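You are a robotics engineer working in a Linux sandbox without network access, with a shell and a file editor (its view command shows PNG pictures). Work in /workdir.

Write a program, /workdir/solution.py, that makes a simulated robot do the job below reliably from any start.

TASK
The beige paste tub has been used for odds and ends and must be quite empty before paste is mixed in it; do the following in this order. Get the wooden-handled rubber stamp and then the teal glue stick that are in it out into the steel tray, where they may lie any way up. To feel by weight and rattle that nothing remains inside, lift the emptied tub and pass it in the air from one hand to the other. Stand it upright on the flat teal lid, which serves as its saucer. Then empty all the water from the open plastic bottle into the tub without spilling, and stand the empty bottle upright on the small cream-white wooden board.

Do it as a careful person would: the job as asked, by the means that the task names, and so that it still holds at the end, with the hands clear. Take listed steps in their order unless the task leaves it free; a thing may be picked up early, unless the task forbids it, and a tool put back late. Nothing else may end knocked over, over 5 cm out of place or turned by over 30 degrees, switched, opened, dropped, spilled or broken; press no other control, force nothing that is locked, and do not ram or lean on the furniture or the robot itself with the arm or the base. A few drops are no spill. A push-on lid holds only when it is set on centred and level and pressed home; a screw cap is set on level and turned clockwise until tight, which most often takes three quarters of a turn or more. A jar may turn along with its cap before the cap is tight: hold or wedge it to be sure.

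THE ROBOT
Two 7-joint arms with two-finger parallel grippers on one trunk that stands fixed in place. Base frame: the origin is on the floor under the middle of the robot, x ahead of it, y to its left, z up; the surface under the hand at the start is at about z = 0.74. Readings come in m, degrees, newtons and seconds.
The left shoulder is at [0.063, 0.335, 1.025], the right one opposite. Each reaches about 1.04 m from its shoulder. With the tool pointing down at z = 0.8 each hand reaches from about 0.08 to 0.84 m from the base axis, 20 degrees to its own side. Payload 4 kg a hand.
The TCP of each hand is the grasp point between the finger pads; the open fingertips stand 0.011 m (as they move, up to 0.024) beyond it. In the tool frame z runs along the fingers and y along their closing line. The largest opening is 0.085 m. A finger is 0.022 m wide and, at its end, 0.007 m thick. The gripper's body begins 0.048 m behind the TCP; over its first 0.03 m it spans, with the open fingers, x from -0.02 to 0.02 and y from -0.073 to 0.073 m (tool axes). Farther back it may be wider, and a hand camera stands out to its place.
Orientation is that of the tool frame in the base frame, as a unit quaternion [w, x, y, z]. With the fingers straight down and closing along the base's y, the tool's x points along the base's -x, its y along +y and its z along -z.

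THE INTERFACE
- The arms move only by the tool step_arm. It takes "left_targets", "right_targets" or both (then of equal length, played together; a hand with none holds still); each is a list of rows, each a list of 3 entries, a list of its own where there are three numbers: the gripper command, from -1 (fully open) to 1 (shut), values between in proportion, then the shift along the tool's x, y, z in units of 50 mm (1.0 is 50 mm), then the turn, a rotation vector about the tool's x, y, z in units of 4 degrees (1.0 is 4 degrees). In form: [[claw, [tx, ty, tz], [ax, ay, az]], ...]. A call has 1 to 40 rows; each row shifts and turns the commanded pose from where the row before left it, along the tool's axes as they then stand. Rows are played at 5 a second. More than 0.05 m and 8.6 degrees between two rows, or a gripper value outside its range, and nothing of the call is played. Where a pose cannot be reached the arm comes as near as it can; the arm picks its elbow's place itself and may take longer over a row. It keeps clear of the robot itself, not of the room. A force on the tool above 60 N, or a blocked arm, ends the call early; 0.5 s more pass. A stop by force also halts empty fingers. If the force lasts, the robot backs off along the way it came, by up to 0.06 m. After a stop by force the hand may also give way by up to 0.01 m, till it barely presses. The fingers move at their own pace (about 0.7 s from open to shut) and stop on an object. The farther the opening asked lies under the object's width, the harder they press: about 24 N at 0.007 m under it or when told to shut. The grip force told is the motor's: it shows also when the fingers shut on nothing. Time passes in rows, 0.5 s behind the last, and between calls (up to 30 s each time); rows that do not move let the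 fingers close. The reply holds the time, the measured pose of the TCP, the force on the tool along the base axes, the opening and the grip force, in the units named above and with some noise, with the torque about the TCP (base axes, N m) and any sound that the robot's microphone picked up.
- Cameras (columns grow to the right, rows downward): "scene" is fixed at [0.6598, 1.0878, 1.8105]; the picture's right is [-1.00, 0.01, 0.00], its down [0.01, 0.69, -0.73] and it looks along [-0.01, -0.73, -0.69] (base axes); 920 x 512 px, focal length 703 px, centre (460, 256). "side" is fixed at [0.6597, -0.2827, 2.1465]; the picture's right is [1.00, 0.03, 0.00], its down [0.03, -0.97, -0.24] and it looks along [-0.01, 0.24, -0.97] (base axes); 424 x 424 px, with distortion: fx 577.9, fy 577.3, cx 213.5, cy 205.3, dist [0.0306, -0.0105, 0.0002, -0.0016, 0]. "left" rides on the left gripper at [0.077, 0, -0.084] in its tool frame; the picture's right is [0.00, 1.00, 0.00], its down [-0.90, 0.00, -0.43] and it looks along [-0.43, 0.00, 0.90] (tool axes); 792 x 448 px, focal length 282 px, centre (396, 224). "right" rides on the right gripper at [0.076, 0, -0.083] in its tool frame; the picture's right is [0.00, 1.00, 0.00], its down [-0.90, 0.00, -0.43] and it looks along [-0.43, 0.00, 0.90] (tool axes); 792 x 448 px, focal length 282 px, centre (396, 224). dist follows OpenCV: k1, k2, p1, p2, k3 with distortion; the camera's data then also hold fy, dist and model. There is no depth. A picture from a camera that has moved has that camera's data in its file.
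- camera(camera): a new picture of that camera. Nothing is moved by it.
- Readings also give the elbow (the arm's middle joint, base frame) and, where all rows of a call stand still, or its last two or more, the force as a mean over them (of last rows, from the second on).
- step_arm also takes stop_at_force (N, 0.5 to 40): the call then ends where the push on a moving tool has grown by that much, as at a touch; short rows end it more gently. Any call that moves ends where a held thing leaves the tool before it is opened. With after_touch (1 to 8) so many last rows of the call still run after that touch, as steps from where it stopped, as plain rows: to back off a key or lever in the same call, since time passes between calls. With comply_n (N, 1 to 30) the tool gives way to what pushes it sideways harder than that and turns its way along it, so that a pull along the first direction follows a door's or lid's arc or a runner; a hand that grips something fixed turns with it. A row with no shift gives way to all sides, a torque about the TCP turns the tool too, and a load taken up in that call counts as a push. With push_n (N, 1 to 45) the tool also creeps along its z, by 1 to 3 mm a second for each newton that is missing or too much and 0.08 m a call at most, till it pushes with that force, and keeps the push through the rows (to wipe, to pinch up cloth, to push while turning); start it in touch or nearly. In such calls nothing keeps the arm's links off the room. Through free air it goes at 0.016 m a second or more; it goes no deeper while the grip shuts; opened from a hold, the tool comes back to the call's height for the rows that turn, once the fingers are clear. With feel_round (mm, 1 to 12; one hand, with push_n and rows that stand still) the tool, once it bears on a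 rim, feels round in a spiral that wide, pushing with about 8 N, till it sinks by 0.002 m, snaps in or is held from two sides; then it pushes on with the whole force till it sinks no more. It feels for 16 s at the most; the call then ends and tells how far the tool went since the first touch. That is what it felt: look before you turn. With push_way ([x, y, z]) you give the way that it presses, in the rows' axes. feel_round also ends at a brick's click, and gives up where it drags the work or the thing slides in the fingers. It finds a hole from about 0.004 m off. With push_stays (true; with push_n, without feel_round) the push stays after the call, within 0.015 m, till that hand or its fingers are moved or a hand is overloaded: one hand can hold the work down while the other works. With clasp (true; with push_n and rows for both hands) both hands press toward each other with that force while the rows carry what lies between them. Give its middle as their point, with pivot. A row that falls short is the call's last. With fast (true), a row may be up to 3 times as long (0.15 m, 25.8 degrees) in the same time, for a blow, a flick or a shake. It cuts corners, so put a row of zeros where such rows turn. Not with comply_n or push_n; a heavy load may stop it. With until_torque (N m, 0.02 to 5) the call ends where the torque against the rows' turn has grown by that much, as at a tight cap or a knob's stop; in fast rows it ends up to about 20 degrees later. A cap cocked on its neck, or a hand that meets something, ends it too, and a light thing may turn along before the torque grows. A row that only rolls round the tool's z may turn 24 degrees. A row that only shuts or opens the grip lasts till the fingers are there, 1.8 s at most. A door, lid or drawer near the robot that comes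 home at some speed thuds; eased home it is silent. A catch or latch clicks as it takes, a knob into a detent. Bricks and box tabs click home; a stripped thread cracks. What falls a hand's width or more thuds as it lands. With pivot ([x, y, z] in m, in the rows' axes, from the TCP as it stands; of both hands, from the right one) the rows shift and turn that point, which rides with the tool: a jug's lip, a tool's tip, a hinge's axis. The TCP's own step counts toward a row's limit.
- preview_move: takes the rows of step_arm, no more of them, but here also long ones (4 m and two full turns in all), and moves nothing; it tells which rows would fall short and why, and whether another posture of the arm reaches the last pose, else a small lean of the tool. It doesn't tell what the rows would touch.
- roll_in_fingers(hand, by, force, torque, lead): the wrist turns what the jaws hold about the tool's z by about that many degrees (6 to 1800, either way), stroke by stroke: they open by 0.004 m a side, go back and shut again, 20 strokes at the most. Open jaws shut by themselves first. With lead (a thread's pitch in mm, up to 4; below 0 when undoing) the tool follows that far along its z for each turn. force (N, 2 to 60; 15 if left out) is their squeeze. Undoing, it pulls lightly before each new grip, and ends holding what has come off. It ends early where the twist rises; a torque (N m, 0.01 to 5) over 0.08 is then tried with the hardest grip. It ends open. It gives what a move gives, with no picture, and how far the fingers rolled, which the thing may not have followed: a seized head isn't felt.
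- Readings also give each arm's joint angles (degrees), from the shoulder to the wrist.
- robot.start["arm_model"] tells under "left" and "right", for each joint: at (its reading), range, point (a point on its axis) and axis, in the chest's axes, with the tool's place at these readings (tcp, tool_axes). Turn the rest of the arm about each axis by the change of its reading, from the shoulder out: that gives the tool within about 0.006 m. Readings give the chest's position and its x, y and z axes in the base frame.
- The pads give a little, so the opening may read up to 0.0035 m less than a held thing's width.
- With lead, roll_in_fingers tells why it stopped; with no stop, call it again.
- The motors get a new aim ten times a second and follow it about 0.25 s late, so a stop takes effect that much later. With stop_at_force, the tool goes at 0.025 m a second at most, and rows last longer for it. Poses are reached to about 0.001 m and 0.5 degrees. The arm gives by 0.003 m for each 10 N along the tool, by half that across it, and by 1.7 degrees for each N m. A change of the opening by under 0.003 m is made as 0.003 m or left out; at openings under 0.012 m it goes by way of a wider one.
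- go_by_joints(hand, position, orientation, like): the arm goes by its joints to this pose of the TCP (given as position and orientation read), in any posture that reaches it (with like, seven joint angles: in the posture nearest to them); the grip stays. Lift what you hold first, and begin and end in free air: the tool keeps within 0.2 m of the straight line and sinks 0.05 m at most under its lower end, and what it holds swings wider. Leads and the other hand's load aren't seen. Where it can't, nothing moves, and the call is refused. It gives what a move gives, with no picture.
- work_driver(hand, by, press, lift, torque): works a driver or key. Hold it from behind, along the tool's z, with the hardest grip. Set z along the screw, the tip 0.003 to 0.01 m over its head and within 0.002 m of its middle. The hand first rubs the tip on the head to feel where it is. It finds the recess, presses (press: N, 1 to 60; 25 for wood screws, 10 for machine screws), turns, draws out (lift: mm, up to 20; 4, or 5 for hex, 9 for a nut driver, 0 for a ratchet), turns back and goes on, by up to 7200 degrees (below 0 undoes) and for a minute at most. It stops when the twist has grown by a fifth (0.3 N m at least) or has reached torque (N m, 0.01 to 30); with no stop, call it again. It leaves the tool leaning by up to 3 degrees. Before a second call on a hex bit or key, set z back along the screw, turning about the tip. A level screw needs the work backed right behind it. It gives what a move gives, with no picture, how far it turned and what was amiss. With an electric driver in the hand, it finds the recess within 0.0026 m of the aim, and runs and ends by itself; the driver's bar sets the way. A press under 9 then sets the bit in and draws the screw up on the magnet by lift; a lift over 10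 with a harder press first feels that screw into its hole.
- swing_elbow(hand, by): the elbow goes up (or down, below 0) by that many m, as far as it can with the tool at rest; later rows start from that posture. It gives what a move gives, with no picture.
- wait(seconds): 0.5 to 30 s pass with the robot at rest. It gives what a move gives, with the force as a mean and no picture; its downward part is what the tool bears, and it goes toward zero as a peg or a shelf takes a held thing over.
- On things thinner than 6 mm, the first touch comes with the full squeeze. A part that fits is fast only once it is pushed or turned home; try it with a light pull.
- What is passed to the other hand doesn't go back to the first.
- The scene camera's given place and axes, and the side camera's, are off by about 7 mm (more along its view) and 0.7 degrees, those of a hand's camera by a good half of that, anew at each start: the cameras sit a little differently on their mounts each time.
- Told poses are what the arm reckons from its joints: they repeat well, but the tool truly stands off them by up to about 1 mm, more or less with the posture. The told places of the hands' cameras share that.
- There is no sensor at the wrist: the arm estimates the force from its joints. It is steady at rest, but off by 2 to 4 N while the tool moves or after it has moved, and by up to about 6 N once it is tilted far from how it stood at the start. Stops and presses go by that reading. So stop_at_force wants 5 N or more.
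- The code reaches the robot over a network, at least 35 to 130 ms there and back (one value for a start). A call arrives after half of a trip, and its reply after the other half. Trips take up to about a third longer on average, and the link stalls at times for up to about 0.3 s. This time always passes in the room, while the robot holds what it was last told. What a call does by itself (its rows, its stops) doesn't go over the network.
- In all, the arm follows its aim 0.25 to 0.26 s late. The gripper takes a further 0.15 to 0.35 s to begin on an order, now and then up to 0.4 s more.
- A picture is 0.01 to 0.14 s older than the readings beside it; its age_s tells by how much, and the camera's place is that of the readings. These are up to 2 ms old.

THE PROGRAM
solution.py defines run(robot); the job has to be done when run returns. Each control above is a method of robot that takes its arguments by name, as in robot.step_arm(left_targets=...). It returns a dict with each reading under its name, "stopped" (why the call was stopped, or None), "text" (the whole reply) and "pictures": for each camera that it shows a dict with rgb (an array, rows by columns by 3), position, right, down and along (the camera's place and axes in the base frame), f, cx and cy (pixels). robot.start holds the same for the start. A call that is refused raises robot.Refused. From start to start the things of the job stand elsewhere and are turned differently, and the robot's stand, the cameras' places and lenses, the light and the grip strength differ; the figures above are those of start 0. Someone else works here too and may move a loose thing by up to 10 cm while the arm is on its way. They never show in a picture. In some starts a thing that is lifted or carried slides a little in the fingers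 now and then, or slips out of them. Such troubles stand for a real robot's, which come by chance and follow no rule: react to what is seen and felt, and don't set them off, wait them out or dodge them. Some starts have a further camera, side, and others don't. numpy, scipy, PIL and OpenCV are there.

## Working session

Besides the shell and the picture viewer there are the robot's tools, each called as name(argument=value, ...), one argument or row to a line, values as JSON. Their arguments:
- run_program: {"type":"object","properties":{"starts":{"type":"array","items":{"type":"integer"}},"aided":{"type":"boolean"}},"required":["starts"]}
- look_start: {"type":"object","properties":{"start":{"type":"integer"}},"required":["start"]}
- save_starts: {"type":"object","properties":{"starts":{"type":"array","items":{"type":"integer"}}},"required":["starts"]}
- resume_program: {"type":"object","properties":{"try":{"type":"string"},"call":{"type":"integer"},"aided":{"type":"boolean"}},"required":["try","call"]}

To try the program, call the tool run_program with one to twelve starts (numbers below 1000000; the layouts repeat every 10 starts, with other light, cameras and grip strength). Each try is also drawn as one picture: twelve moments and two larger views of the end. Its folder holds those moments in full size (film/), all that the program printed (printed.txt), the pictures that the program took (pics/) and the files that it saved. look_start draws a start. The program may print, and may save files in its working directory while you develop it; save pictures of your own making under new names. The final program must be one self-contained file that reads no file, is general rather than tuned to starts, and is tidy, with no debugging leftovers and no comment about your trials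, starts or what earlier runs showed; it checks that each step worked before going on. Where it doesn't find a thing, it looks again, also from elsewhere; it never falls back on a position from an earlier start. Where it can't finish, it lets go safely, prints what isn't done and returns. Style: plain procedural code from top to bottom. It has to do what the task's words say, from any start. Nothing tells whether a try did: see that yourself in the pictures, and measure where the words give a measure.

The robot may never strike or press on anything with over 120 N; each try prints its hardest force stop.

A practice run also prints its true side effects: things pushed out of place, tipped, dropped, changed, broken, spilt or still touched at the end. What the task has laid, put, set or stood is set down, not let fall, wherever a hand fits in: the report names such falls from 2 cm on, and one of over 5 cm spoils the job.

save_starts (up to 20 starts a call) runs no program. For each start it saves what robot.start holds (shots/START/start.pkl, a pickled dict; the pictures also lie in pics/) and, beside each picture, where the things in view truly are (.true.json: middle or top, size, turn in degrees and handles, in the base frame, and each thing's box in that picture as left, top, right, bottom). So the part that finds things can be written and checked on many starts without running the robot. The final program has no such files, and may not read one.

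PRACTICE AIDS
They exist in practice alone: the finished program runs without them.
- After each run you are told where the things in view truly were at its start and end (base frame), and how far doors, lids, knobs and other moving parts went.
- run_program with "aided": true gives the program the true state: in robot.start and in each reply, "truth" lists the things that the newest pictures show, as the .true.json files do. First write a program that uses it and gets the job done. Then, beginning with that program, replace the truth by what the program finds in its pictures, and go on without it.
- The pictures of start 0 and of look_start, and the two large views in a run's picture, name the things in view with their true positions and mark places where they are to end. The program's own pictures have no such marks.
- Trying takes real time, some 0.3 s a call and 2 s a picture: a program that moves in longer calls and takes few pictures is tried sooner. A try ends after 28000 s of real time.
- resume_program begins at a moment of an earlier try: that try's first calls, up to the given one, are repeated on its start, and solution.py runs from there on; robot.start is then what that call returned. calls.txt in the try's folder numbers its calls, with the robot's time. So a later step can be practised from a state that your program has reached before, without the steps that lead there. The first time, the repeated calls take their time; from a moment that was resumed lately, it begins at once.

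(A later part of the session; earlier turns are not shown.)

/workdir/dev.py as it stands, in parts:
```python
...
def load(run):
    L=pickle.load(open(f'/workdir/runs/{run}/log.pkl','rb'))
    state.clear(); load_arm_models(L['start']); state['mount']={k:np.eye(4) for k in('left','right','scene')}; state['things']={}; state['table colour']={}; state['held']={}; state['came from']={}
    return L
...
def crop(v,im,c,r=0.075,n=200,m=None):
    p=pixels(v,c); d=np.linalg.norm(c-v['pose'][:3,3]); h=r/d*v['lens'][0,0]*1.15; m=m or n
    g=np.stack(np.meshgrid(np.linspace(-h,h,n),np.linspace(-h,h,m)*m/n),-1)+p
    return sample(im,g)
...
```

run_program(
  starts=[188,189,190,191,192,193],
)

```text
start 188: the program ran to its end; ended at 385 s after 204 calls; force stops 0; side effects: none; picture: runs/036_start188/film.png
truly, at the start (base frame, m): rubber stamp middle [0.659, -0.098, 0.791], turned -142.0 degrees; steel tray top [0.501, 0.183, 0.744], turned -166.0 degrees; glue stick middle [0.619, -0.13, 0.808], turned -139.0 degrees; paste tub middle [0.647, -0.106, 0.778], turned -140.0 degrees; tub lid middle [0.491, -0.171, 0.746], turned 80.0 degrees; water bottle middle [0.722, -0.306, 0.846], turned -38.0 degrees; primed board middle [0.808, 0.098, 0.744], turned 54.0 degrees; steel tray middle [0.501, 0.183, 0.753], turned -166.0 degrees; pot sharpener middle [0.568, 0.196, 0.76], turned -135.0 degrees; paper ball middle [0.544, -0.402, 0.757]; ruler middle [0.646, 0.244, 0.764], turned -112.0 degrees; sponge middle [0.446, -0.488, 0.756]
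truly, at the end (base frame, m): rubber stamp middle [0.442, 0.165, 0.783], turned -84.0 degrees; steel tray top [0.501, 0.183, 0.744], turned -166.0 degrees; glue stick middle [0.494, 0.203, 0.792], turned -34.0 degrees; paste tub middle [0.491, -0.171, 0.791], turned -23.0 degrees; tub lid middle [0.491, -0.171, 0.746], turned 80.0 degrees; water bottle middle [0.807, 0.101, 0.855], turned -29.0 degrees; primed board middle [0.808, 0.098, 0.744], turned 54.0 degrees; sponge middle [0.446, -0.488, 0.756]; paper ball middle [0.544, -0.402, 0.757]; paper ball middle [0.418, -0.587, 0.755]; practice sheet middle [0.629, -0.53, 0.74], its own corners [[0.651, -0.403, 0.74], [0.502, -0.551, 0.74], [0.607, -0.656, 0.74], [0.755, -0.508, 0.74]], 100% lying open; ruler middle [0.646, 0.244, 0.764], turned -112.0 degrees; shavings drawer middle [0.521, -0.745, 0.763], slid to 0.0 (shut 0.0, open 0.046); pot sharpener middle [0.568, 0.196, 0.76], turned -135.0 degrees
truly, parts that move: shavings drawer slides from 0 (shut) to 46 (open) mm: 0 at the start, 0 to 0 on the way, 0 at the end
Done: find the things
Done: get the stamp into the tray
Done: get the glue stick into the tray
Done: pass the tub from hand to hand
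Done: stand the tub on its lid
Done: pour the water into the tub
Done: stand the bottle on the board

start 189: the program ran to its end; ended at 399 s after 212 calls; force stops 0; side effects: none; picture: runs/036_start189/film.png
truly, at the start (base frame, m): rubber stamp middle [0.694, -0.063, 0.791], turned -142.0 degrees; steel tray top [0.536, 0.218, 0.744], turned -166.0 degrees; glue stick middle [0.654, -0.095, 0.808], turned -139.0 degrees; paste tub middle [0.682, -0.071, 0.778], turned -140.0 degrees; tub lid middle [0.379, 0.007, 0.746], turned -20.0 degrees; water bottle middle [0.709, -0.26, 0.846], turned 22.0 degrees; primed board middle [0.989, 0.265, 0.744], turned -130.0 degrees; steel tray middle [0.536, 0.218, 0.753], turned -166.0 degrees; pot sharpener middle [0.603, 0.232, 0.76], turned -135.0 degrees; ruler middle [0.681, 0.28, 0.764], turned -112.0 degrees
truly, at the end (base frame, m): rubber stamp middle [0.489, 0.205, 0.783], turned -97.0 degrees; steel tray top [0.536, 0.218, 0.744], turned -166.0 degrees; glue stick middle [0.541, 0.238, 0.792], turned -110.0 degrees; paste tub middle [0.379, 0.007, 0.791], turned -99.0 degrees; tub lid middle [0.379, 0.007, 0.746], turned -20.0 degrees; water bottle middle [0.989, 0.266, 0.854], turned 60.0 degrees; primed board middle [0.989, 0.265, 0.744], turned -130.0 degrees; sponge middle [0.481, -0.452, 0.756]; paper ball middle [0.453, -0.551, 0.755]; paper ball middle [0.579, -0.367, 0.757]; practice sheet middle [0.664, -0.494, 0.74], its own corners [[0.686, -0.368, 0.74], [0.538, -0.516, 0.74], [0.642, -0.621, 0.74], [0.791, -0.472, 0.74]], 100% lying open; sharpener crank middle [0.514, -0.759, 0.801], turned to 0.0 degrees (shut 0.0, open 360.0); shavings drawer middle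 [0.556, -0.71, 0.763], slid to 0.0 (shut 0.0, open 0.046); ruler middle [0.681, 0.28, 0.764], turned -111.0 degrees; pot sharpener middle [0.603, 0.232, 0.76], turned -135.0 degrees; steel tray middle [0.536, 0.218, 0.753], turned -166.0 degrees
truly, parts that move: sharpener crank turns from 0 (shut) to 360 (open) degrees: 0 at the start, 0 to 0 on the way, 0 at the end; shavings drawer slides from 0 (shut) to 46 (open) mm: 0 at the start, 0 to 0 on the way, 0 at the end
Done: find the things
Done: get the stamp into the tray
Done: get the glue stick into the tray
Done: pass the tub from hand to hand
Done: stand the tub on its lid
Done: pour the water into the tub
Done: stand the bottle on the board

start 190: the program ran to its end; ended at 382 s after 204 calls; force stops 0; side effects: none; picture: runs/036_start190/film.png
truly, at the start (base frame, m): rubber stamp middle [0.623, -0.063, 0.791], turned -142.0 degrees; steel tray top [0.466, 0.218, 0.744], turned -166.0 degrees; glue stick middle [0.583, -0.095, 0.808], turned -139.0 degrees; paste tub middle [0.611, -0.071, 0.778], turned -140.0 degrees; tub lid middle [0.424, -0.108, 0.746], turned -142.0 degrees; water bottle middle [0.66, -0.219, 0.846], turned -131.0 degrees; primed board middle [0.958, 0.234, 0.744], turned -169.0 degrees; steel tray middle [0.466, 0.218, 0.753], turned -166.0 degrees; pot sharpener middle [0.532, 0.231, 0.76], turned -135.0 degrees; ruler middle [0.611, 0.28, 0.764], turned -112.0 degrees
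truly, at the end (base frame, m): rubber stamp middle [0.406, 0.2, 0.783], turned -99.0 degrees; steel tray top [0.466, 0.218, 0.744], turned -166.0 degrees; glue stick middle [0.461, 0.237, 0.792], turned -109.0 degrees; paste tub middle [0.425, -0.108, 0.791], turned -75.0 degrees; tub lid middle [0.424, -0.108, 0.746], turned -142.0 degrees; water bottle middle [0.958, 0.236, 0.854], turned -107.0 degrees; primed board middle [0.958, 0.234, 0.744], turned -169.0 degrees; sponge middle [0.41, -0.453, 0.756]; paper ball middle [0.509, -0.367, 0.757]; practice sheet middle [0.593, -0.494, 0.74], its own corners [[0.615, -0.368, 0.74], [0.467, -0.516, 0.74], [0.571, -0.621, 0.74], [0.72, -0.472, 0.74]], 100% lying open; paper ball middle [0.383, -0.551, 0.755]; ruler middle [0.611, 0.28, 0.764], turned -112.0 degrees; shavings drawer middle [0.485, -0.71, 0.763], slid to 0.0 (shut 0.0, open 0.046); pot sharpener middle [0.532, 0.231, 0.76], turned -135.0 degrees; sharpener crank middle [0.443, -0.759, 0.801], turned to 0.0 degrees (shut 0.0, open 360.0); 2B pencil middle [0.728, -0.545, 0.744], turned -131.0 degrees
truly, parts that move: shavings drawer slides from 0 (shut) to 46 (open) mm: 0 at the start, 0 to 0 on the way, 0 at the end; sharpener crank turns from 0 (shut) to 360 (open) degrees: 0 at the start, 0 to 0 on the way, 0 at the end
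Done: find the things
Done: get the stamp into the tray
Done: get the glue stick into the tray
Done: pass the tub from hand to hand
Done: stand the tub on its lid
Done: pour the water into the tub
Done: stand the bottle on the board

start 191: the program ran to its end; ended at 386 s after 208 calls; force stops 0; side effects: none; picture: runs/036_start191/film.png
truly, at the start (base frame, m): rubber stamp middle [0.623, -0.063, 0.791], turned -142.0 degrees; steel tray top [0.466, 0.218, 0.744], turned -166.0 degrees; glue stick middle [0.583, -0.095, 0.808], turned -139.0 degrees; paste tub middle [0.611, -0.071, 0.778], turned -140.0 degrees; tub lid middle [0.448, -0.133, 0.746], turned -5.0 degrees; water bottle middle [0.528, -0.288, 0.846], turned 46.0 degrees; primed board middle [0.88, 0.132, 0.744], turned 28.0 degrees
truly, at the end (base frame, m): rubber stamp middle [0.398, 0.197, 0.783], turned -98.0 degrees; steel tray top [0.466, 0.218, 0.744], turned -166.0 degrees; glue stick middle [0.465, 0.228, 0.792], turned -95.0 degrees; paste tub middle [0.447, -0.133, 0.791], turned -104.0 degrees; tub lid middle [0.448, -0.133, 0.746], turned -5.0 degrees; water bottle middle [0.88, 0.131, 0.855], turned 10.0 degrees; primed board middle [0.88, 0.132, 0.744], turned 28.0 degrees; sponge middle [0.41, -0.453, 0.756]; paper ball middle [0.509, -0.367, 0.757]; practice sheet middle [0.593, -0.494, 0.74], its own corners [[0.615, -0.368, 0.74], [0.467, -0.516, 0.74], [0.571, -0.621, 0.74], [0.72, -0.472, 0.74]], 100% lying open; paper ball middle [0.383, -0.551, 0.755]; ruler middle [0.611, 0.28, 0.764], turned -112.0 degrees; shavings drawer middle [0.485, -0.71, 0.763], slid to 0.0 (shut 0.0, open 0.046); pot sharpener middle [0.532, 0.231, 0.76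], turned -135.0 degrees; 2B pencil middle [0.728, -0.545, 0.744], turned -131.0 degrees; steel tray middle [0.466, 0.218, 0.753], turned -166.0 degrees
truly, parts that move: shavings drawer slides from 0 (shut) to 46 (open) mm: 0 at the start, 0 to 0 on the way, 0 at the end
Done: find the things
Done: get the stamp into the tray
Done: get the glue stick into the tray
Done: pass the tub from hand to hand
Done: stand the tub on its lid
Done: pour the water into the tub
Done: stand the bottle on the board

start 192: the program ran to its end; ended at 425 s after 211 calls; force stops 0; side effects: none; picture: runs/036_start192/film.png
truly, at the start (base frame, m): rubber stamp middle [0.694, -0.063, 0.791], turned -142.0 degrees; steel tray top [0.536, 0.218, 0.744], turned -166.0 degrees; glue stick middle [0.654, -0.095, 0.808], turned -139.0 degrees; paste tub middle [0.682, -0.071, 0.778], turned -140.0 degrees; tub lid middle [0.501, -0.102, 0.746], turned 33.0 degrees; water bottle middle [0.677, -0.263, 0.846], turned 96.0 degrees; primed board middle [0.952, 0.233, 0.744], turned -142.0 degrees
truly, at the end (base frame, m): rubber stamp middle [0.475, 0.202, 0.783], turned -98.0 degrees; steel tray top [0.536, 0.218, 0.744], turned -166.0 degrees; glue stick middle [0.531, 0.237, 0.792], turned -92.0 degrees; paste tub middle [0.501, -0.102, 0.791], turned -120.0 degrees; tub lid middle [0.501, -0.102, 0.746], turned 33.0 degrees; water bottle middle [0.951, 0.231, 0.854], turned 149.0 degrees; primed board middle [0.952, 0.233, 0.744], turned -142.0 degrees; sponge middle [0.481, -0.452, 0.756]; paper ball middle [0.453, -0.551, 0.755]; paper ball middle [0.579, -0.367, 0.757]; practice sheet middle [0.664, -0.494, 0.74], its own corners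 [[0.686, -0.368, 0.74], [0.538, -0.516, 0.74], [0.642, -0.621, 0.74], [0.791, -0.472, 0.74]], 100% lying open; shavings drawer middle [0.556, -0.71, 0.763], slid to 0.0 (shut 0.0, open 0.046); ruler middle [0.681, 0.28, 0.764], turned -111.0 degrees; pot sharpener middle [0.603, 0.232, 0.76], turned -135.0 degrees; steel tray middle [0.536, 0.218, 0.753], turned -166.0 degrees
truly, parts that move: shavings drawer slides from 0 (shut) to 46 (open) mm: 0 at the start, 0 to 0 on the way, 0 at the end; sharpener crank turns from 0 (shut) to 360 (open) degrees: 0 at the start, 0 to 0 on the way, 0 at the end
Done: find the things
Done: get the stamp into the tray
Done: get the glue stick into the tray
Done: pass the tub from hand to hand
Done: stand the tub on its lid
Done: pour the water into the tub
Done: stand the bottle on the board

start 193: the program ran to its end; ended at 430 s after 211 calls; force stops 0; side effects: none; picture: runs/036_start193/film.png
truly, at the start (base frame, m): rubber stamp middle [0.623, -0.063, 0.791], turned -142.0 degrees; steel tray top [0.466, 0.218, 0.744], turned -166.0 degrees; glue stick middle [0.583, -0.095, 0.808], turned -139.0 degrees; paste tub middle [0.611, -0.071, 0.778], turned -140.0 degrees; tub lid middle [0.475, -0.147, 0.746], turned 146.0 degrees; water bottle middle [0.619, -0.253, 0.846], turned -138.0 degrees; primed board middle [0.873, 0.148, 0.744], turned -50.0 degrees; pot sharpener middle [0.532, 0.232, 0.76], turned -135.0 degrees; steel tray middle [0.466, 0.218, 0.753], turned -166.0 degrees; ruler middle [0.611, 0.28, 0.764], turned -112.0 degrees; paper ball middle [0.509, -0.367, 0.757]
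truly, at the end (base frame, m): rubber stamp middle [0.391, 0.199, 0.783], turned -88.0 degrees; steel tray top [0.466, 0.218, 0.744], turned -166.0 degrees; glue stick middle [0.454, 0.22, 0.792], turned -49.0 degrees; paste tub middle [0.477, -0.15, 0.791], turned -37.0 degrees; tub lid middle [0.475, -0.147, 0.746], turned 146.0 degrees; water bottle middle [0.871, 0.15, 0.855], turned -170.0 degrees; primed board middle [0.873, 0.148, 0.744], turned -50.0 degrees; sponge middle [0.41, -0.452, 0.756]; paper ball middle [0.509, -0.367, 0.757]; practice sheet middle [0.593, -0.494, 0.74], its own corners [[0.615, -0.368, 0.74], [0.467, -0.516, 0.74], [0.571, -0.621, 0.74], [0.72, -0.472, 0.74]], 100% lying open; paper ball middle [0.383, -0.551, 0.755]; ruler middle [0.611, 0.28, 0.764], turned -112.0 degrees; pot sharpener middle [0.532, 0.232, 0.76], turned -135.0 degrees; 2B pencil middle [0.728, -0.544, 0.744], turned -131.0 degrees; steel tray middle [0.466, 0.218, 0.753], turned -166.0 degrees; lid middle [0.735, -0.353, 0.746], turned -135.0 degrees
truly, parts that move: shavings drawer slides from 0 (shut) to 46 (open) mm: 0 at the start, 0 to 0 on the way, 0 at the end; sharpener crank turns from 0 (shut) to 360 (open) degrees: 0 at the start, 0 to 0 on the way, 0 at the end
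Done: find the things
Done: get the stamp into the tray
Done: get the glue stick into the tray
Done: pass the tub from hand to hand
Done: stand the tub on its lid
Done: pour the water into the tub
Done: stand the bottle on the board
```

```bash
cd /workdir && ls runs/036_start193/film; cat > q4.py <<'E'
import glob,json,re,sys,os,numpy as np
from PIL import Image, ImageDraw
runs=sorted(sum([glob.glob(f'runs/{p}_*') for p in sys.argv[1:]],[]))
W=Image.new('RGB',(4*400,((len(runs)+3)//4)*300))
for k,r in enumerate(runs):
    calls=[l.split() for l in open(r+'/calls.txt')]
    t=[float(c[1]) for c in calls]; kinds=[c[3] for c in calls]
    # the 5 s draining wait
    w=[i for i in range(1,len(calls)) if kinds[i]=='wait' and 4.5<t[i]-t[i-1]<5.9][-1]
    ncam=sum(x=='camera' for x in kinds[:w])
    pics=sorted(p for p in glob.glob(r+'/pics/*.png') if not os.path.basename(p).startswith('000'))
    trio=pics[ncam-3:ncam]
    best=None
    for p in trio[:2]:
        j=json.load(open(p[:-4]+'.json'))
        # the watching camera is the one that stood still since the look before
        q=pics[pics.index(p)-3]; j0=json.load(open(q[:-4]+'.json'))
        d=np.linalg.norm(np.subtract(j['position'],j0['position']))
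        if best is None or d<best[0]: best=(d,p)
    im=Image.open(best[1]).convert('RGB').crop((246,0,546,225)).resize((400,300),Image.LANCZOS)
    ImageDraw.Draw(im).text((4,4),r[5:],fill='yellow')
    W.paste(im,((k%4)*400,(k//4)*300))
W.save('v/a.png')
E
python3 q4.py 035 036
```

```text
00_0s.png
01_57s.png
02_87s.png
03_121s.png
04_143s.png
05_184s.png
06_215s.png
07_275s.png
08_317s.png
09_368s.png
10_396s.png
11_430s.png
```

View /workdir/v/a.png

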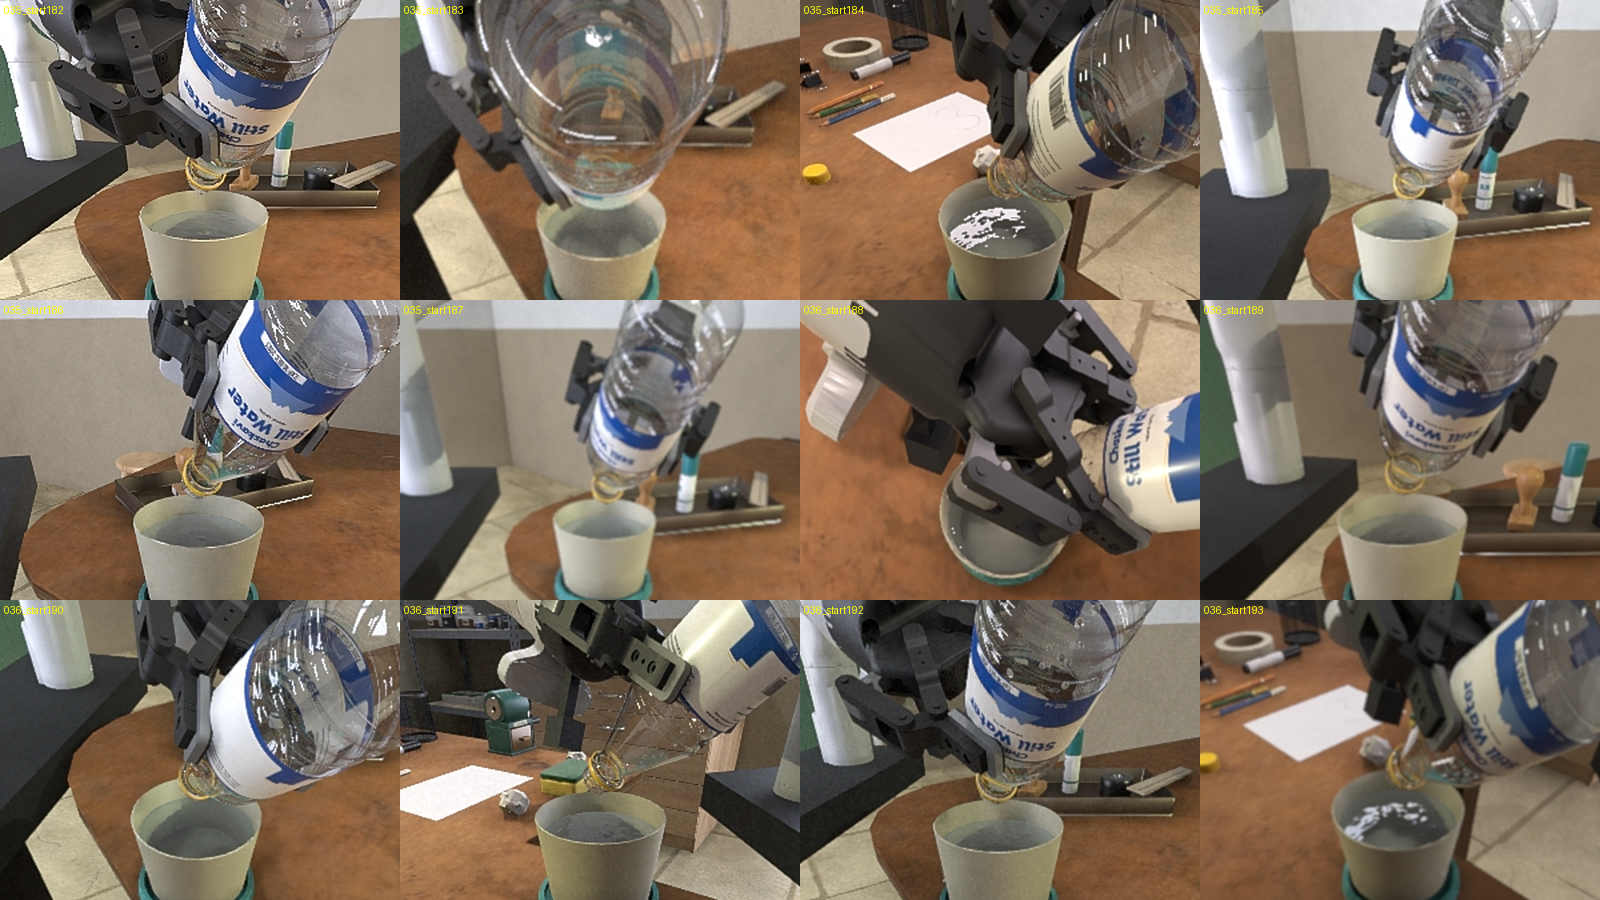

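```bash
cd /workdir && for r in runs/035_* runs/036_*; do echo -n "$r "; awk '{printf "%s", substr($4,1,1)}' $r/calls.txt; echo; done
```

```text
runs/035_start182 cccssccssccssscccsssscccsswswssswscccwswssscccsscccscccsswswswscccwswswswswswssscccsscccsswswswscccsscccssssswsscccwscccwswscccsscccsssscccscccsswswswssccccccwscccwscccwscccwscccwswwsswsscccwscccwswscccsscccssccc
runs/035_start183 cccssccssccssscccsssscccsswswssssgsswscccwswssscccsscccscccsswswswscccwswssscccsscccsswswswscccsscccssssswsscccwscccwswscccsscccsssscccscccsswswswssccccccwscccwscccwscccwscccwswwsswsscccwscccwswscccsscccssccc
runs/035_start184 cccssccssccssscccsssscccsswswssswscccwswssscccsscccscccsswswswscccwswssscccsscccsswswswscccsscccssssswsscccwscccwswscccsscccsssscccscccsswswswssccccccwscccwscccwscccwscccwswwsswsscccwscccwswscccsscccssccc
runs/035_start185 cccssccssccssscccsssscccsswswssswscccwswssscccsscccscccsswswswscccwswssscccsscccsswswswscccsscccssssswsscccwscccwswscccsscccsssscccscccsswswswssccccccwscccwscccwscccwscccwswwsswsscccwscccwswscccsscccssccc
runs/035_start186 cccssccssccssscccsssscccsswswssswscccwswssscccsscccscccsswswswscccwswssscccsscccsswswswscccsscccssssswsscccwscccwswscccsscccssgssssscccscccsswswswssccccccwscccwscccwscccwscccwswwsswsscccwscccwswscccsscccssccc
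runs/035_start187 cccssccssccssscccsssscccsswswssswscccwswssscccsscccscccsswswswscccwswssscccsscccsswswswscccsscccssssswsscccwscccwswscccsscccsssscccscccsswswswssccccccwscccwscccwscccwscccwswwsswsscccwscccwswscccsscccssccc
runs/036_start188 cccssccssccssscccsssscccsswswssswscccwswssscccsscccscccsswswswscccwswssscccsscccsswswswscccsscccssssswsscccwscccwswscccsscccsssscccscccsswswswssccccccwscccwscccwscccwscccwswwsswsscccwscccwswscccsscccssccc
runs/036_start189 cccssccssccssscccsssscccsswswssswscccwswswswssscccsscccscccsswswswscccwswswswssscccsscccsswswswscccsscccssssswsscccwscccwswscccsscccsssscccscccsswswswssccccccwscccwscccwscccwscccwswwsswsscccwscccwswscccsscccssccc
runs/036_start190 cccssccssccssscccsssscccsswswssswscccwswssscccsscccscccsswswswscccwswssscccsscccsswswswscccsscccssssswsscccwscccwswscccsscccsssscccscccsswswswssccccccwscccwscccwscccwscccwswwsswsscccwscccwswscccsscccssccc
runs/036_start191 cccssccssccssscccsssscccsswswssssgsswscccwswssscccsscccscccsswswswscccwswssscccsscccsswswswscccsscccssssswsscccwscccwswscccsscccsssscccscccsswswswssccccccwscccwscccwscccwscccwswwsswsscccwscccwswscccsscccssccc
runs/036_start192 cccssccssccssscccsssscccsswswssswscccwswswswssscccsscccscccsswswswscccwswssscccsscccsswswswscccsscccssssswsscccwscccwswscccsscccsssscccscccsswswswssccccccwscccwscccwscccwscccwswwsswsscccwscccwswscccsscccsscccscs
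runs/036_start193 cccssccssccssscccsssscccsswswssswscccwswssscccsscccscccsswswswscccwswssscccsscccsswswswscccsscccssssssgsswsscccwscccwswscccsscccsssscccscccsswswswssccccccwscccwscccwscccwscccwswwsswsscccwscccwswscccsscccsscccscs
```

run_program(
  starts=[204,215,226,237,248,259],
)

```text
start 204: the program ran to its end; ended at 351 s after 204 calls; force stops 0; side effects: none; picture: runs/037_start204/film.png
truly, at the start (base frame, m): rubber stamp middle [0.659, -0.098, 0.791], turned -142.0 degrees; steel tray top [0.501, 0.183, 0.744], turned -166.0 degrees; glue stick middle [0.619, -0.13, 0.808], turned -139.0 degrees; paste tub middle [0.647, -0.106, 0.778], turned -140.0 degrees; tub lid middle [0.523, -0.201, 0.746], turned 93.0 degrees; water bottle middle [0.874, -0.365, 0.846], turned 101.0 degrees; primed board middle [0.919, 0.12, 0.744], turned 92.0 degrees; steel tray middle [0.501, 0.183, 0.753], turned -166.0 degrees; pot sharpener middle [0.568, 0.196, 0.76], turned -135.0 degrees
truly, at the end (base frame, m): rubber stamp middle [0.452, 0.17, 0.783], turned -99.0 degrees; steel tray top [0.501, 0.183, 0.744], turned -166.0 degrees; glue stick middle [0.507, 0.206, 0.792], turned -95.0 degrees; paste tub middle [0.522, -0.201, 0.791], turned -101.0 degrees; tub lid middle [0.523, -0.202, 0.746], turned 93.0 degrees; water bottle middle [0.917, 0.119, 0.855], turned 91.0 degrees; primed board middle [0.919, 0.12, 0.744], turned 92.0 degrees; sponge middle [0.446, -0.488, 0.756]; paper ball middle [0.544, -0.402, 0.757]; paper ball middle [0.418, -0.587, 0.755]; practice sheet middle [0.629, -0.53, 0.74], its own corners [[0.651, -0.403, 0.74], [0.502, -0.551, 0.74], [0.607, -0.656, 0.74], [0.755, -0.508, 0.74]], 100%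 lying open; ruler middle [0.646, 0.244, 0.764], turned -112.0 degrees; shavings drawer middle [0.521, -0.745, 0.763], slid to 0.0 (shut 0.0, open 0.046); pot sharpener middle [0.568, 0.196, 0.76], turned -135.0 degrees
truly, parts that move: shavings drawer slides from 0 (shut) to 46 (open) mm: 0 at the start, 0 to 0 on the way, 0 at the end; clip jaw turns from 0 (shut) to 40 (open) degrees: -0 at the start, -0 to -0 on the way, -0 at the end
Done: find the things
Done: get the stamp into the tray
Done: get the glue stick into the tray
Done: pass the tub from hand to hand
Done: stand the tub on its lid
Done: pour the water into the tub
Done: stand the bottle on the board

start 215: the program ran to its end; ended at 358 s after 208 calls; force stops 0; side effects: none; picture: runs/037_start215/film.png
truly, at the start (base frame, m): rubber stamp middle [0.623, -0.063, 0.791], turned -142.0 degrees; steel tray top [0.466, 0.218, 0.744], turned -166.0 degrees; glue stick middle [0.583, -0.095, 0.808], turned -139.0 degrees; paste tub middle [0.611, -0.071, 0.778], turned -140.0 degrees; tub lid middle [0.325, -0.006, 0.746], turned 76.0 degrees; water bottle middle [0.585, -0.233, 0.846], turned -95.0 degrees; primed board middle [0.905, 0.136, 0.744], turned -33.0 degrees; paper ball middle [0.509, -0.367, 0.757]
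truly, at the end (base frame, m): rubber stamp middle [0.397, 0.196, 0.783], turned -86.0 degrees; steel tray top [0.466, 0.218, 0.744], turned -166.0 degrees; glue stick middle [0.469, 0.209, 0.792], turned -94.0 degrees; paste tub middle [0.323, -0.007, 0.791], turned -129.0 degrees; tub lid middle [0.324, -0.006, 0.746], turned 76.0 degrees; water bottle middle [0.903, 0.141, 0.855], turned -153.0 degrees; primed board middle [0.905, 0.136, 0.744], turned -33.0 degrees; sponge middle [0.41, -0.453, 0.756]; paper ball middle [0.509, -0.367, 0.757]; paper ball middle [0.383, -0.551, 0.755]; practice sheet middle [0.593, -0.494, 0.74], its own corners [[0.615, -0.368, 0.74], [0.467, -0.516, 0.74], [0.571, -0.621, 0.74], [0.72, -0.472, 0.74]], 100% lying open; ruler middle [0.611, 0.28, 0.764], turned -112.0 degrees; shavings drawer middle [0.485, -0.71, 0.763], slid to 0.0 (shut 0.0, open 0.046); pot sharpener middle [0.532, 0.231, 0.76], turned -135.0 degrees; sharpener crank middle [0.443, -0.759, 0.801], turned to 0.0 degrees (shut 0.0, open 360.0); 2B pencil middle [0.728, -0.545, 0.744], turned -131.0 degrees
truly, parts that move: shavings drawer slides from 0 (shut) to 46 (open) mm: 0 at the start, 0 to 0 on the way, 0 at the end; sharpener crank turns from 0 (shut) to 360 (open) degrees: 0 at the start, 0 to 0 on the way, 0 at the end
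Done: find the things
Done: get the stamp into the tray
Done: get the glue stick into the tray
Done: pass the tub from hand to hand
Done: stand the tub on its lid
Done: pour the water into the tub
Done: stand the bottle on the board

start 226: the program ran to its end; ended at 373 s after 212 calls; force stops 0; side effects: none; picture: runs/037_start226/film.png
truly, at the start (base frame, m): rubber stamp middle [0.623, -0.134, 0.791], turned -142.0 degrees; steel tray top [0.466, 0.147, 0.744], turned -166.0 degrees; glue stick middle [0.583, -0.166, 0.808], turned -139.0 degrees; paste tub middle [0.611, -0.142, 0.778], turned -140.0 degrees; tub lid middle [0.367, -0.124, 0.746], turned 31.0 degrees; water bottle middle [0.628, -0.351, 0.846], turned 36.0 degrees; primed board middle [0.904, 0.069, 0.744], turned 64.0 degrees; steel tray middle [0.466, 0.147, 0.753], turned -166.0 degrees; pot sharpener middle [0.532, 0.161, 0.76], turned -135.0 degrees
truly, at the end (base frame, m): rubber stamp middle [0.406, 0.131, 0.783], turned -84.0 degrees; steel tray top [0.466, 0.147, 0.744], turned -166.0 degrees; glue stick middle [0.471, 0.128, 0.792], turned -94.0 degrees; paste tub middle [0.368, -0.123, 0.791], turned -134.0 degrees; tub lid middle [0.367, -0.124, 0.746], turned 31.0 degrees; water bottle middle [0.905, 0.071, 0.855], turned 46.0 degrees; primed board middle [0.904, 0.069, 0.744], turned 64.0 degrees; paper ball middle [0.509, -0.438, 0.757]; sponge middle [0.41, -0.523, 0.756]; practice sheet middle [0.593, -0.565, 0.74], its own corners [[0.615, -0.438, 0.74], [0.467, -0.587, 0.74], [0.571, -0.692, 0.74], [0.72, -0.543, 0.74]], 100% lying open; paper ball middle [0.383, -0.622, 0.755]; lid middle [0.735, -0.424, 0.746], turned -135.0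 degrees; ruler middle [0.611, 0.209, 0.764], turned -112.0 degrees; 2B pencil middle [0.728, -0.615, 0.744], turned -131.0 degrees
Done: find the things
Done: get the stamp into the tray
Done: get the glue stick into the tray
Done: pass the tub from hand to hand
Done: stand the tub on its lid
Done: pour the water into the tub
Done: stand the bottle on the board

start 237: the program ran to its end; ended at 380 s after 208 calls; force stops 0; side effects: none; picture: runs/037_start237/film.png
truly, at the start (base frame, m): rubber stamp middle [0.694, -0.063, 0.791], turned -142.0 degrees; steel tray top [0.536, 0.218, 0.744], turned -166.0 degrees; glue stick middle [0.654, -0.095, 0.808], turned -139.0 degrees; paste tub middle [0.682, -0.071, 0.778], turned -140.0 degrees; tub lid middle [0.402, -0.011, 0.746], turned 27.0 degrees; water bottle middle [0.769, -0.273, 0.846], turned 76.0 degrees; primed board middle [0.962, 0.236, 0.744], turned -152.0 degrees; steel tray middle [0.536, 0.218, 0.753], turned -166.0 degrees; pot sharpener middle [0.603, 0.232, 0.76], turned -135.0 degrees; ruler middle [0.681, 0.28, 0.764], turned -112.0 degrees
truly, at the end (base frame, m): rubber stamp middle [0.477, 0.199, 0.783], turned -98.0 degrees; steel tray top [0.536, 0.218, 0.744], turned -166.0 degrees; glue stick middle [0.531, 0.235, 0.792], turned -95.0 degrees; paste tub middle [0.401, -0.012, 0.791], turned -135.0 degrees; tub lid middle [0.402, -0.011, 0.746], turned 27.0 degrees; water bottle middle [0.962, 0.237, 0.854], turned 86.0 degrees; primed board middle [0.962, 0.236, 0.744], turned -152.0 degrees; sponge middle [0.481, -0.452, 0.756]; paper ball middle [0.453, -0.551, 0.755]; paper ball middle [0.579, -0.367, 0.757]; practice sheet middle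 [0.664, -0.494, 0.74], its own corners [[0.686, -0.368, 0.74], [0.538, -0.516, 0.74], [0.642, -0.621, 0.74], [0.791, -0.472, 0.74]], 100% lying open; sharpener crank middle [0.514, -0.759, 0.801], turned to 0.0 degrees (shut 0.0, open 360.0); ruler middle [0.681, 0.28, 0.764], turned -112.0 degrees; pot sharpener middle [0.603, 0.232, 0.76], turned -135.0 degrees; steel tray middle [0.536, 0.218, 0.753], turned -166.0 degrees
truly, parts that move: sharpener crank turns from 0 (shut) to 360 (open) degrees: 0 at the start, 0 to 0 on the way, 0 at the end; shavings drawer slides from 0 (shut) to 46 (open) mm: 0 at the start, 0 to 0 on the way, 0 at the end
Done: find the things
Done: get the stamp into the tray
Done: get the glue stick into the tray
Done: pass the tub from hand to hand
Done: stand the tub on its lid
Done: pour the water into the tub
Done: stand the bottle on the board

start 248: the program ran to its end; ended at 363 s after 208 calls; force stops 0; side effects: none; picture: runs/037_start248/film.png
truly, at the start (base frame, m): rubber stamp middle [0.659, -0.098, 0.791], turned -142.0 degrees; steel tray top [0.501, 0.183, 0.744], turned -166.0 degrees; glue stick middle [0.619, -0.13, 0.808], turned -139.0 degrees; paste tub middle [0.647, -0.106, 0.778], turned -140.0 degrees; tub lid middle [0.491, -0.171, 0.746], turned 80.0 degrees; water bottle middle [0.722, -0.306, 0.846], turned -38.0 degrees; primed board middle [0.808, 0.098, 0.744], turned 54.0 degrees; paper ball middle [0.544, -0.402, 0.757]
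truly, at the end (base frame, m): rubber stamp middle [0.432, 0.163, 0.783], turned -83.0 degrees; steel tray top [0.501, 0.183, 0.744], turned -166.0 degrees; glue stick middle [0.498, 0.183, 0.792], turned -49.0 degrees; paste tub middle [0.491, -0.17, 0.791], turned -36.0 degrees; tub lid middle [0.491, -0.171, 0.746], turned 80.0 degrees; water bottle middle [0.809, 0.095, 0.855], turned -29.0 degrees; primed board middle [0.808, 0.098, 0.744], turned 54.0 degrees; sponge middle [0.446, -0.488, 0.756]; paper ball middle [0.544, -0.402, 0.757]; paper ball middle [0.418, -0.587, 0.755]; practice sheet middle [0.629, -0.53, 0.74], its own corners [[0.651, -0.403, 0.74], [0.502, -0.551, 0.74], [0.607, -0.656, 0.74], [0.755, -0.508, 0.74]], 100% lying open; ruler middle [0.646, 0.244, 0.764], turned -112.0 degrees; shavings drawer middle [0.521, -0.745, 0.763], slid to 0.0 (shut 0.0, open 0.046); pot sharpener middle [0.568, 0.196, 0.76], turned -135.0 degrees
truly, parts that move: shavings drawer slides from 0 (shut) to 46 (open) mm: 0 at the start, 0 to 0 on the way, 0 at the end; sharpener crank turns from 0 (shut) to 360 (open) degrees: 0 at the start, 0 to 0 on the way, 0 at the end
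Done: find the things
Done: get the stamp into the tray
Done: get the glue stick into the tray
Done: pass the tub from hand to hand
Done: stand the tub on its lid
Done: pour the water into the tub
Done: stand the bottle on the board

start 259: the program ran to its end; ended at 380 s after 204 calls; force stops 0; side effects: none; picture: runs/037_start259/film.png
truly, at the start (base frame, m): rubber stamp middle [0.694, -0.063, 0.791], turned -142.0 degrees; steel tray top [0.536, 0.218, 0.744], turned -166.0 degrees; glue stick middle [0.654, -0.095, 0.808], turned -139.0 degrees; paste tub middle [0.682, -0.071, 0.778], turned -140.0 degrees; tub lid middle [0.379, 0.007, 0.746], turned -20.0 degrees; water bottle middle [0.709, -0.26, 0.846], turned 22.0 degrees; primed board middle [0.989, 0.265, 0.744], turned -130.0 degrees; steel tray middle [0.536, 0.218, 0.753], turned -166.0 degrees; pot sharpener middle [0.603, 0.232, 0.76], turned -135.0 degrees
truly, at the end (base frame, m): rubber stamp middle [0.499, 0.205, 0.783], turned -99.0 degrees; steel tray top [0.536, 0.218, 0.744], turned -166.0 degrees; glue stick middle [0.55, 0.241, 0.792], turned -109.0 degrees; paste tub middle [0.38, 0.006, 0.791], turned -103.0 degrees; tub lid middle [0.379, 0.007, 0.746], turned -20.0 degrees; water bottle middle [0.988, 0.266, 0.854], turned 31.0 degrees; primed board middle [0.989, 0.265, 0.744], turned -130.0 degrees; sponge middle [0.481, -0.452, 0.756]; paper ball middle [0.453, -0.551, 0.755]; paper ball middle [0.579, -0.367, 0.757]; practice sheet middle [0.664, -0.494, 0.74], its own corners [[0.686, -0.368, 0.74], [0.538, -0.516, 0.74], [0.642, -0.621, 0.74], [0.791, -0.472, 0.74]], 100% lying open; shavings drawer middle [0.556, -0.71, 0.763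], slid to 0.0 (shut 0.0, open 0.046); ruler middle [0.681, 0.28, 0.764], turned -112.0 degrees; pot sharpener middle [0.603, 0.232, 0.76], turned -135.0 degrees; steel tray middle [0.536, 0.218, 0.753], turned -166.0 degrees
truly, parts that move: sharpener crank turns from 0 (shut) to 360 (open) degrees: 0 at the start, 0 to 0 on the way, 0 at the end; shavings drawer slides from 0 (shut) to 46 (open) mm: 0 at the start, 0 to 0 on the way, 0 at the end
Done: find the things
Done: get the stamp into the tray
Done: get the glue stick into the tray
Done: pass the tub from hand to hand
Done: stand the tub on its lid
Done: pour the water into the tub
Done: stand the bottle on the board
```

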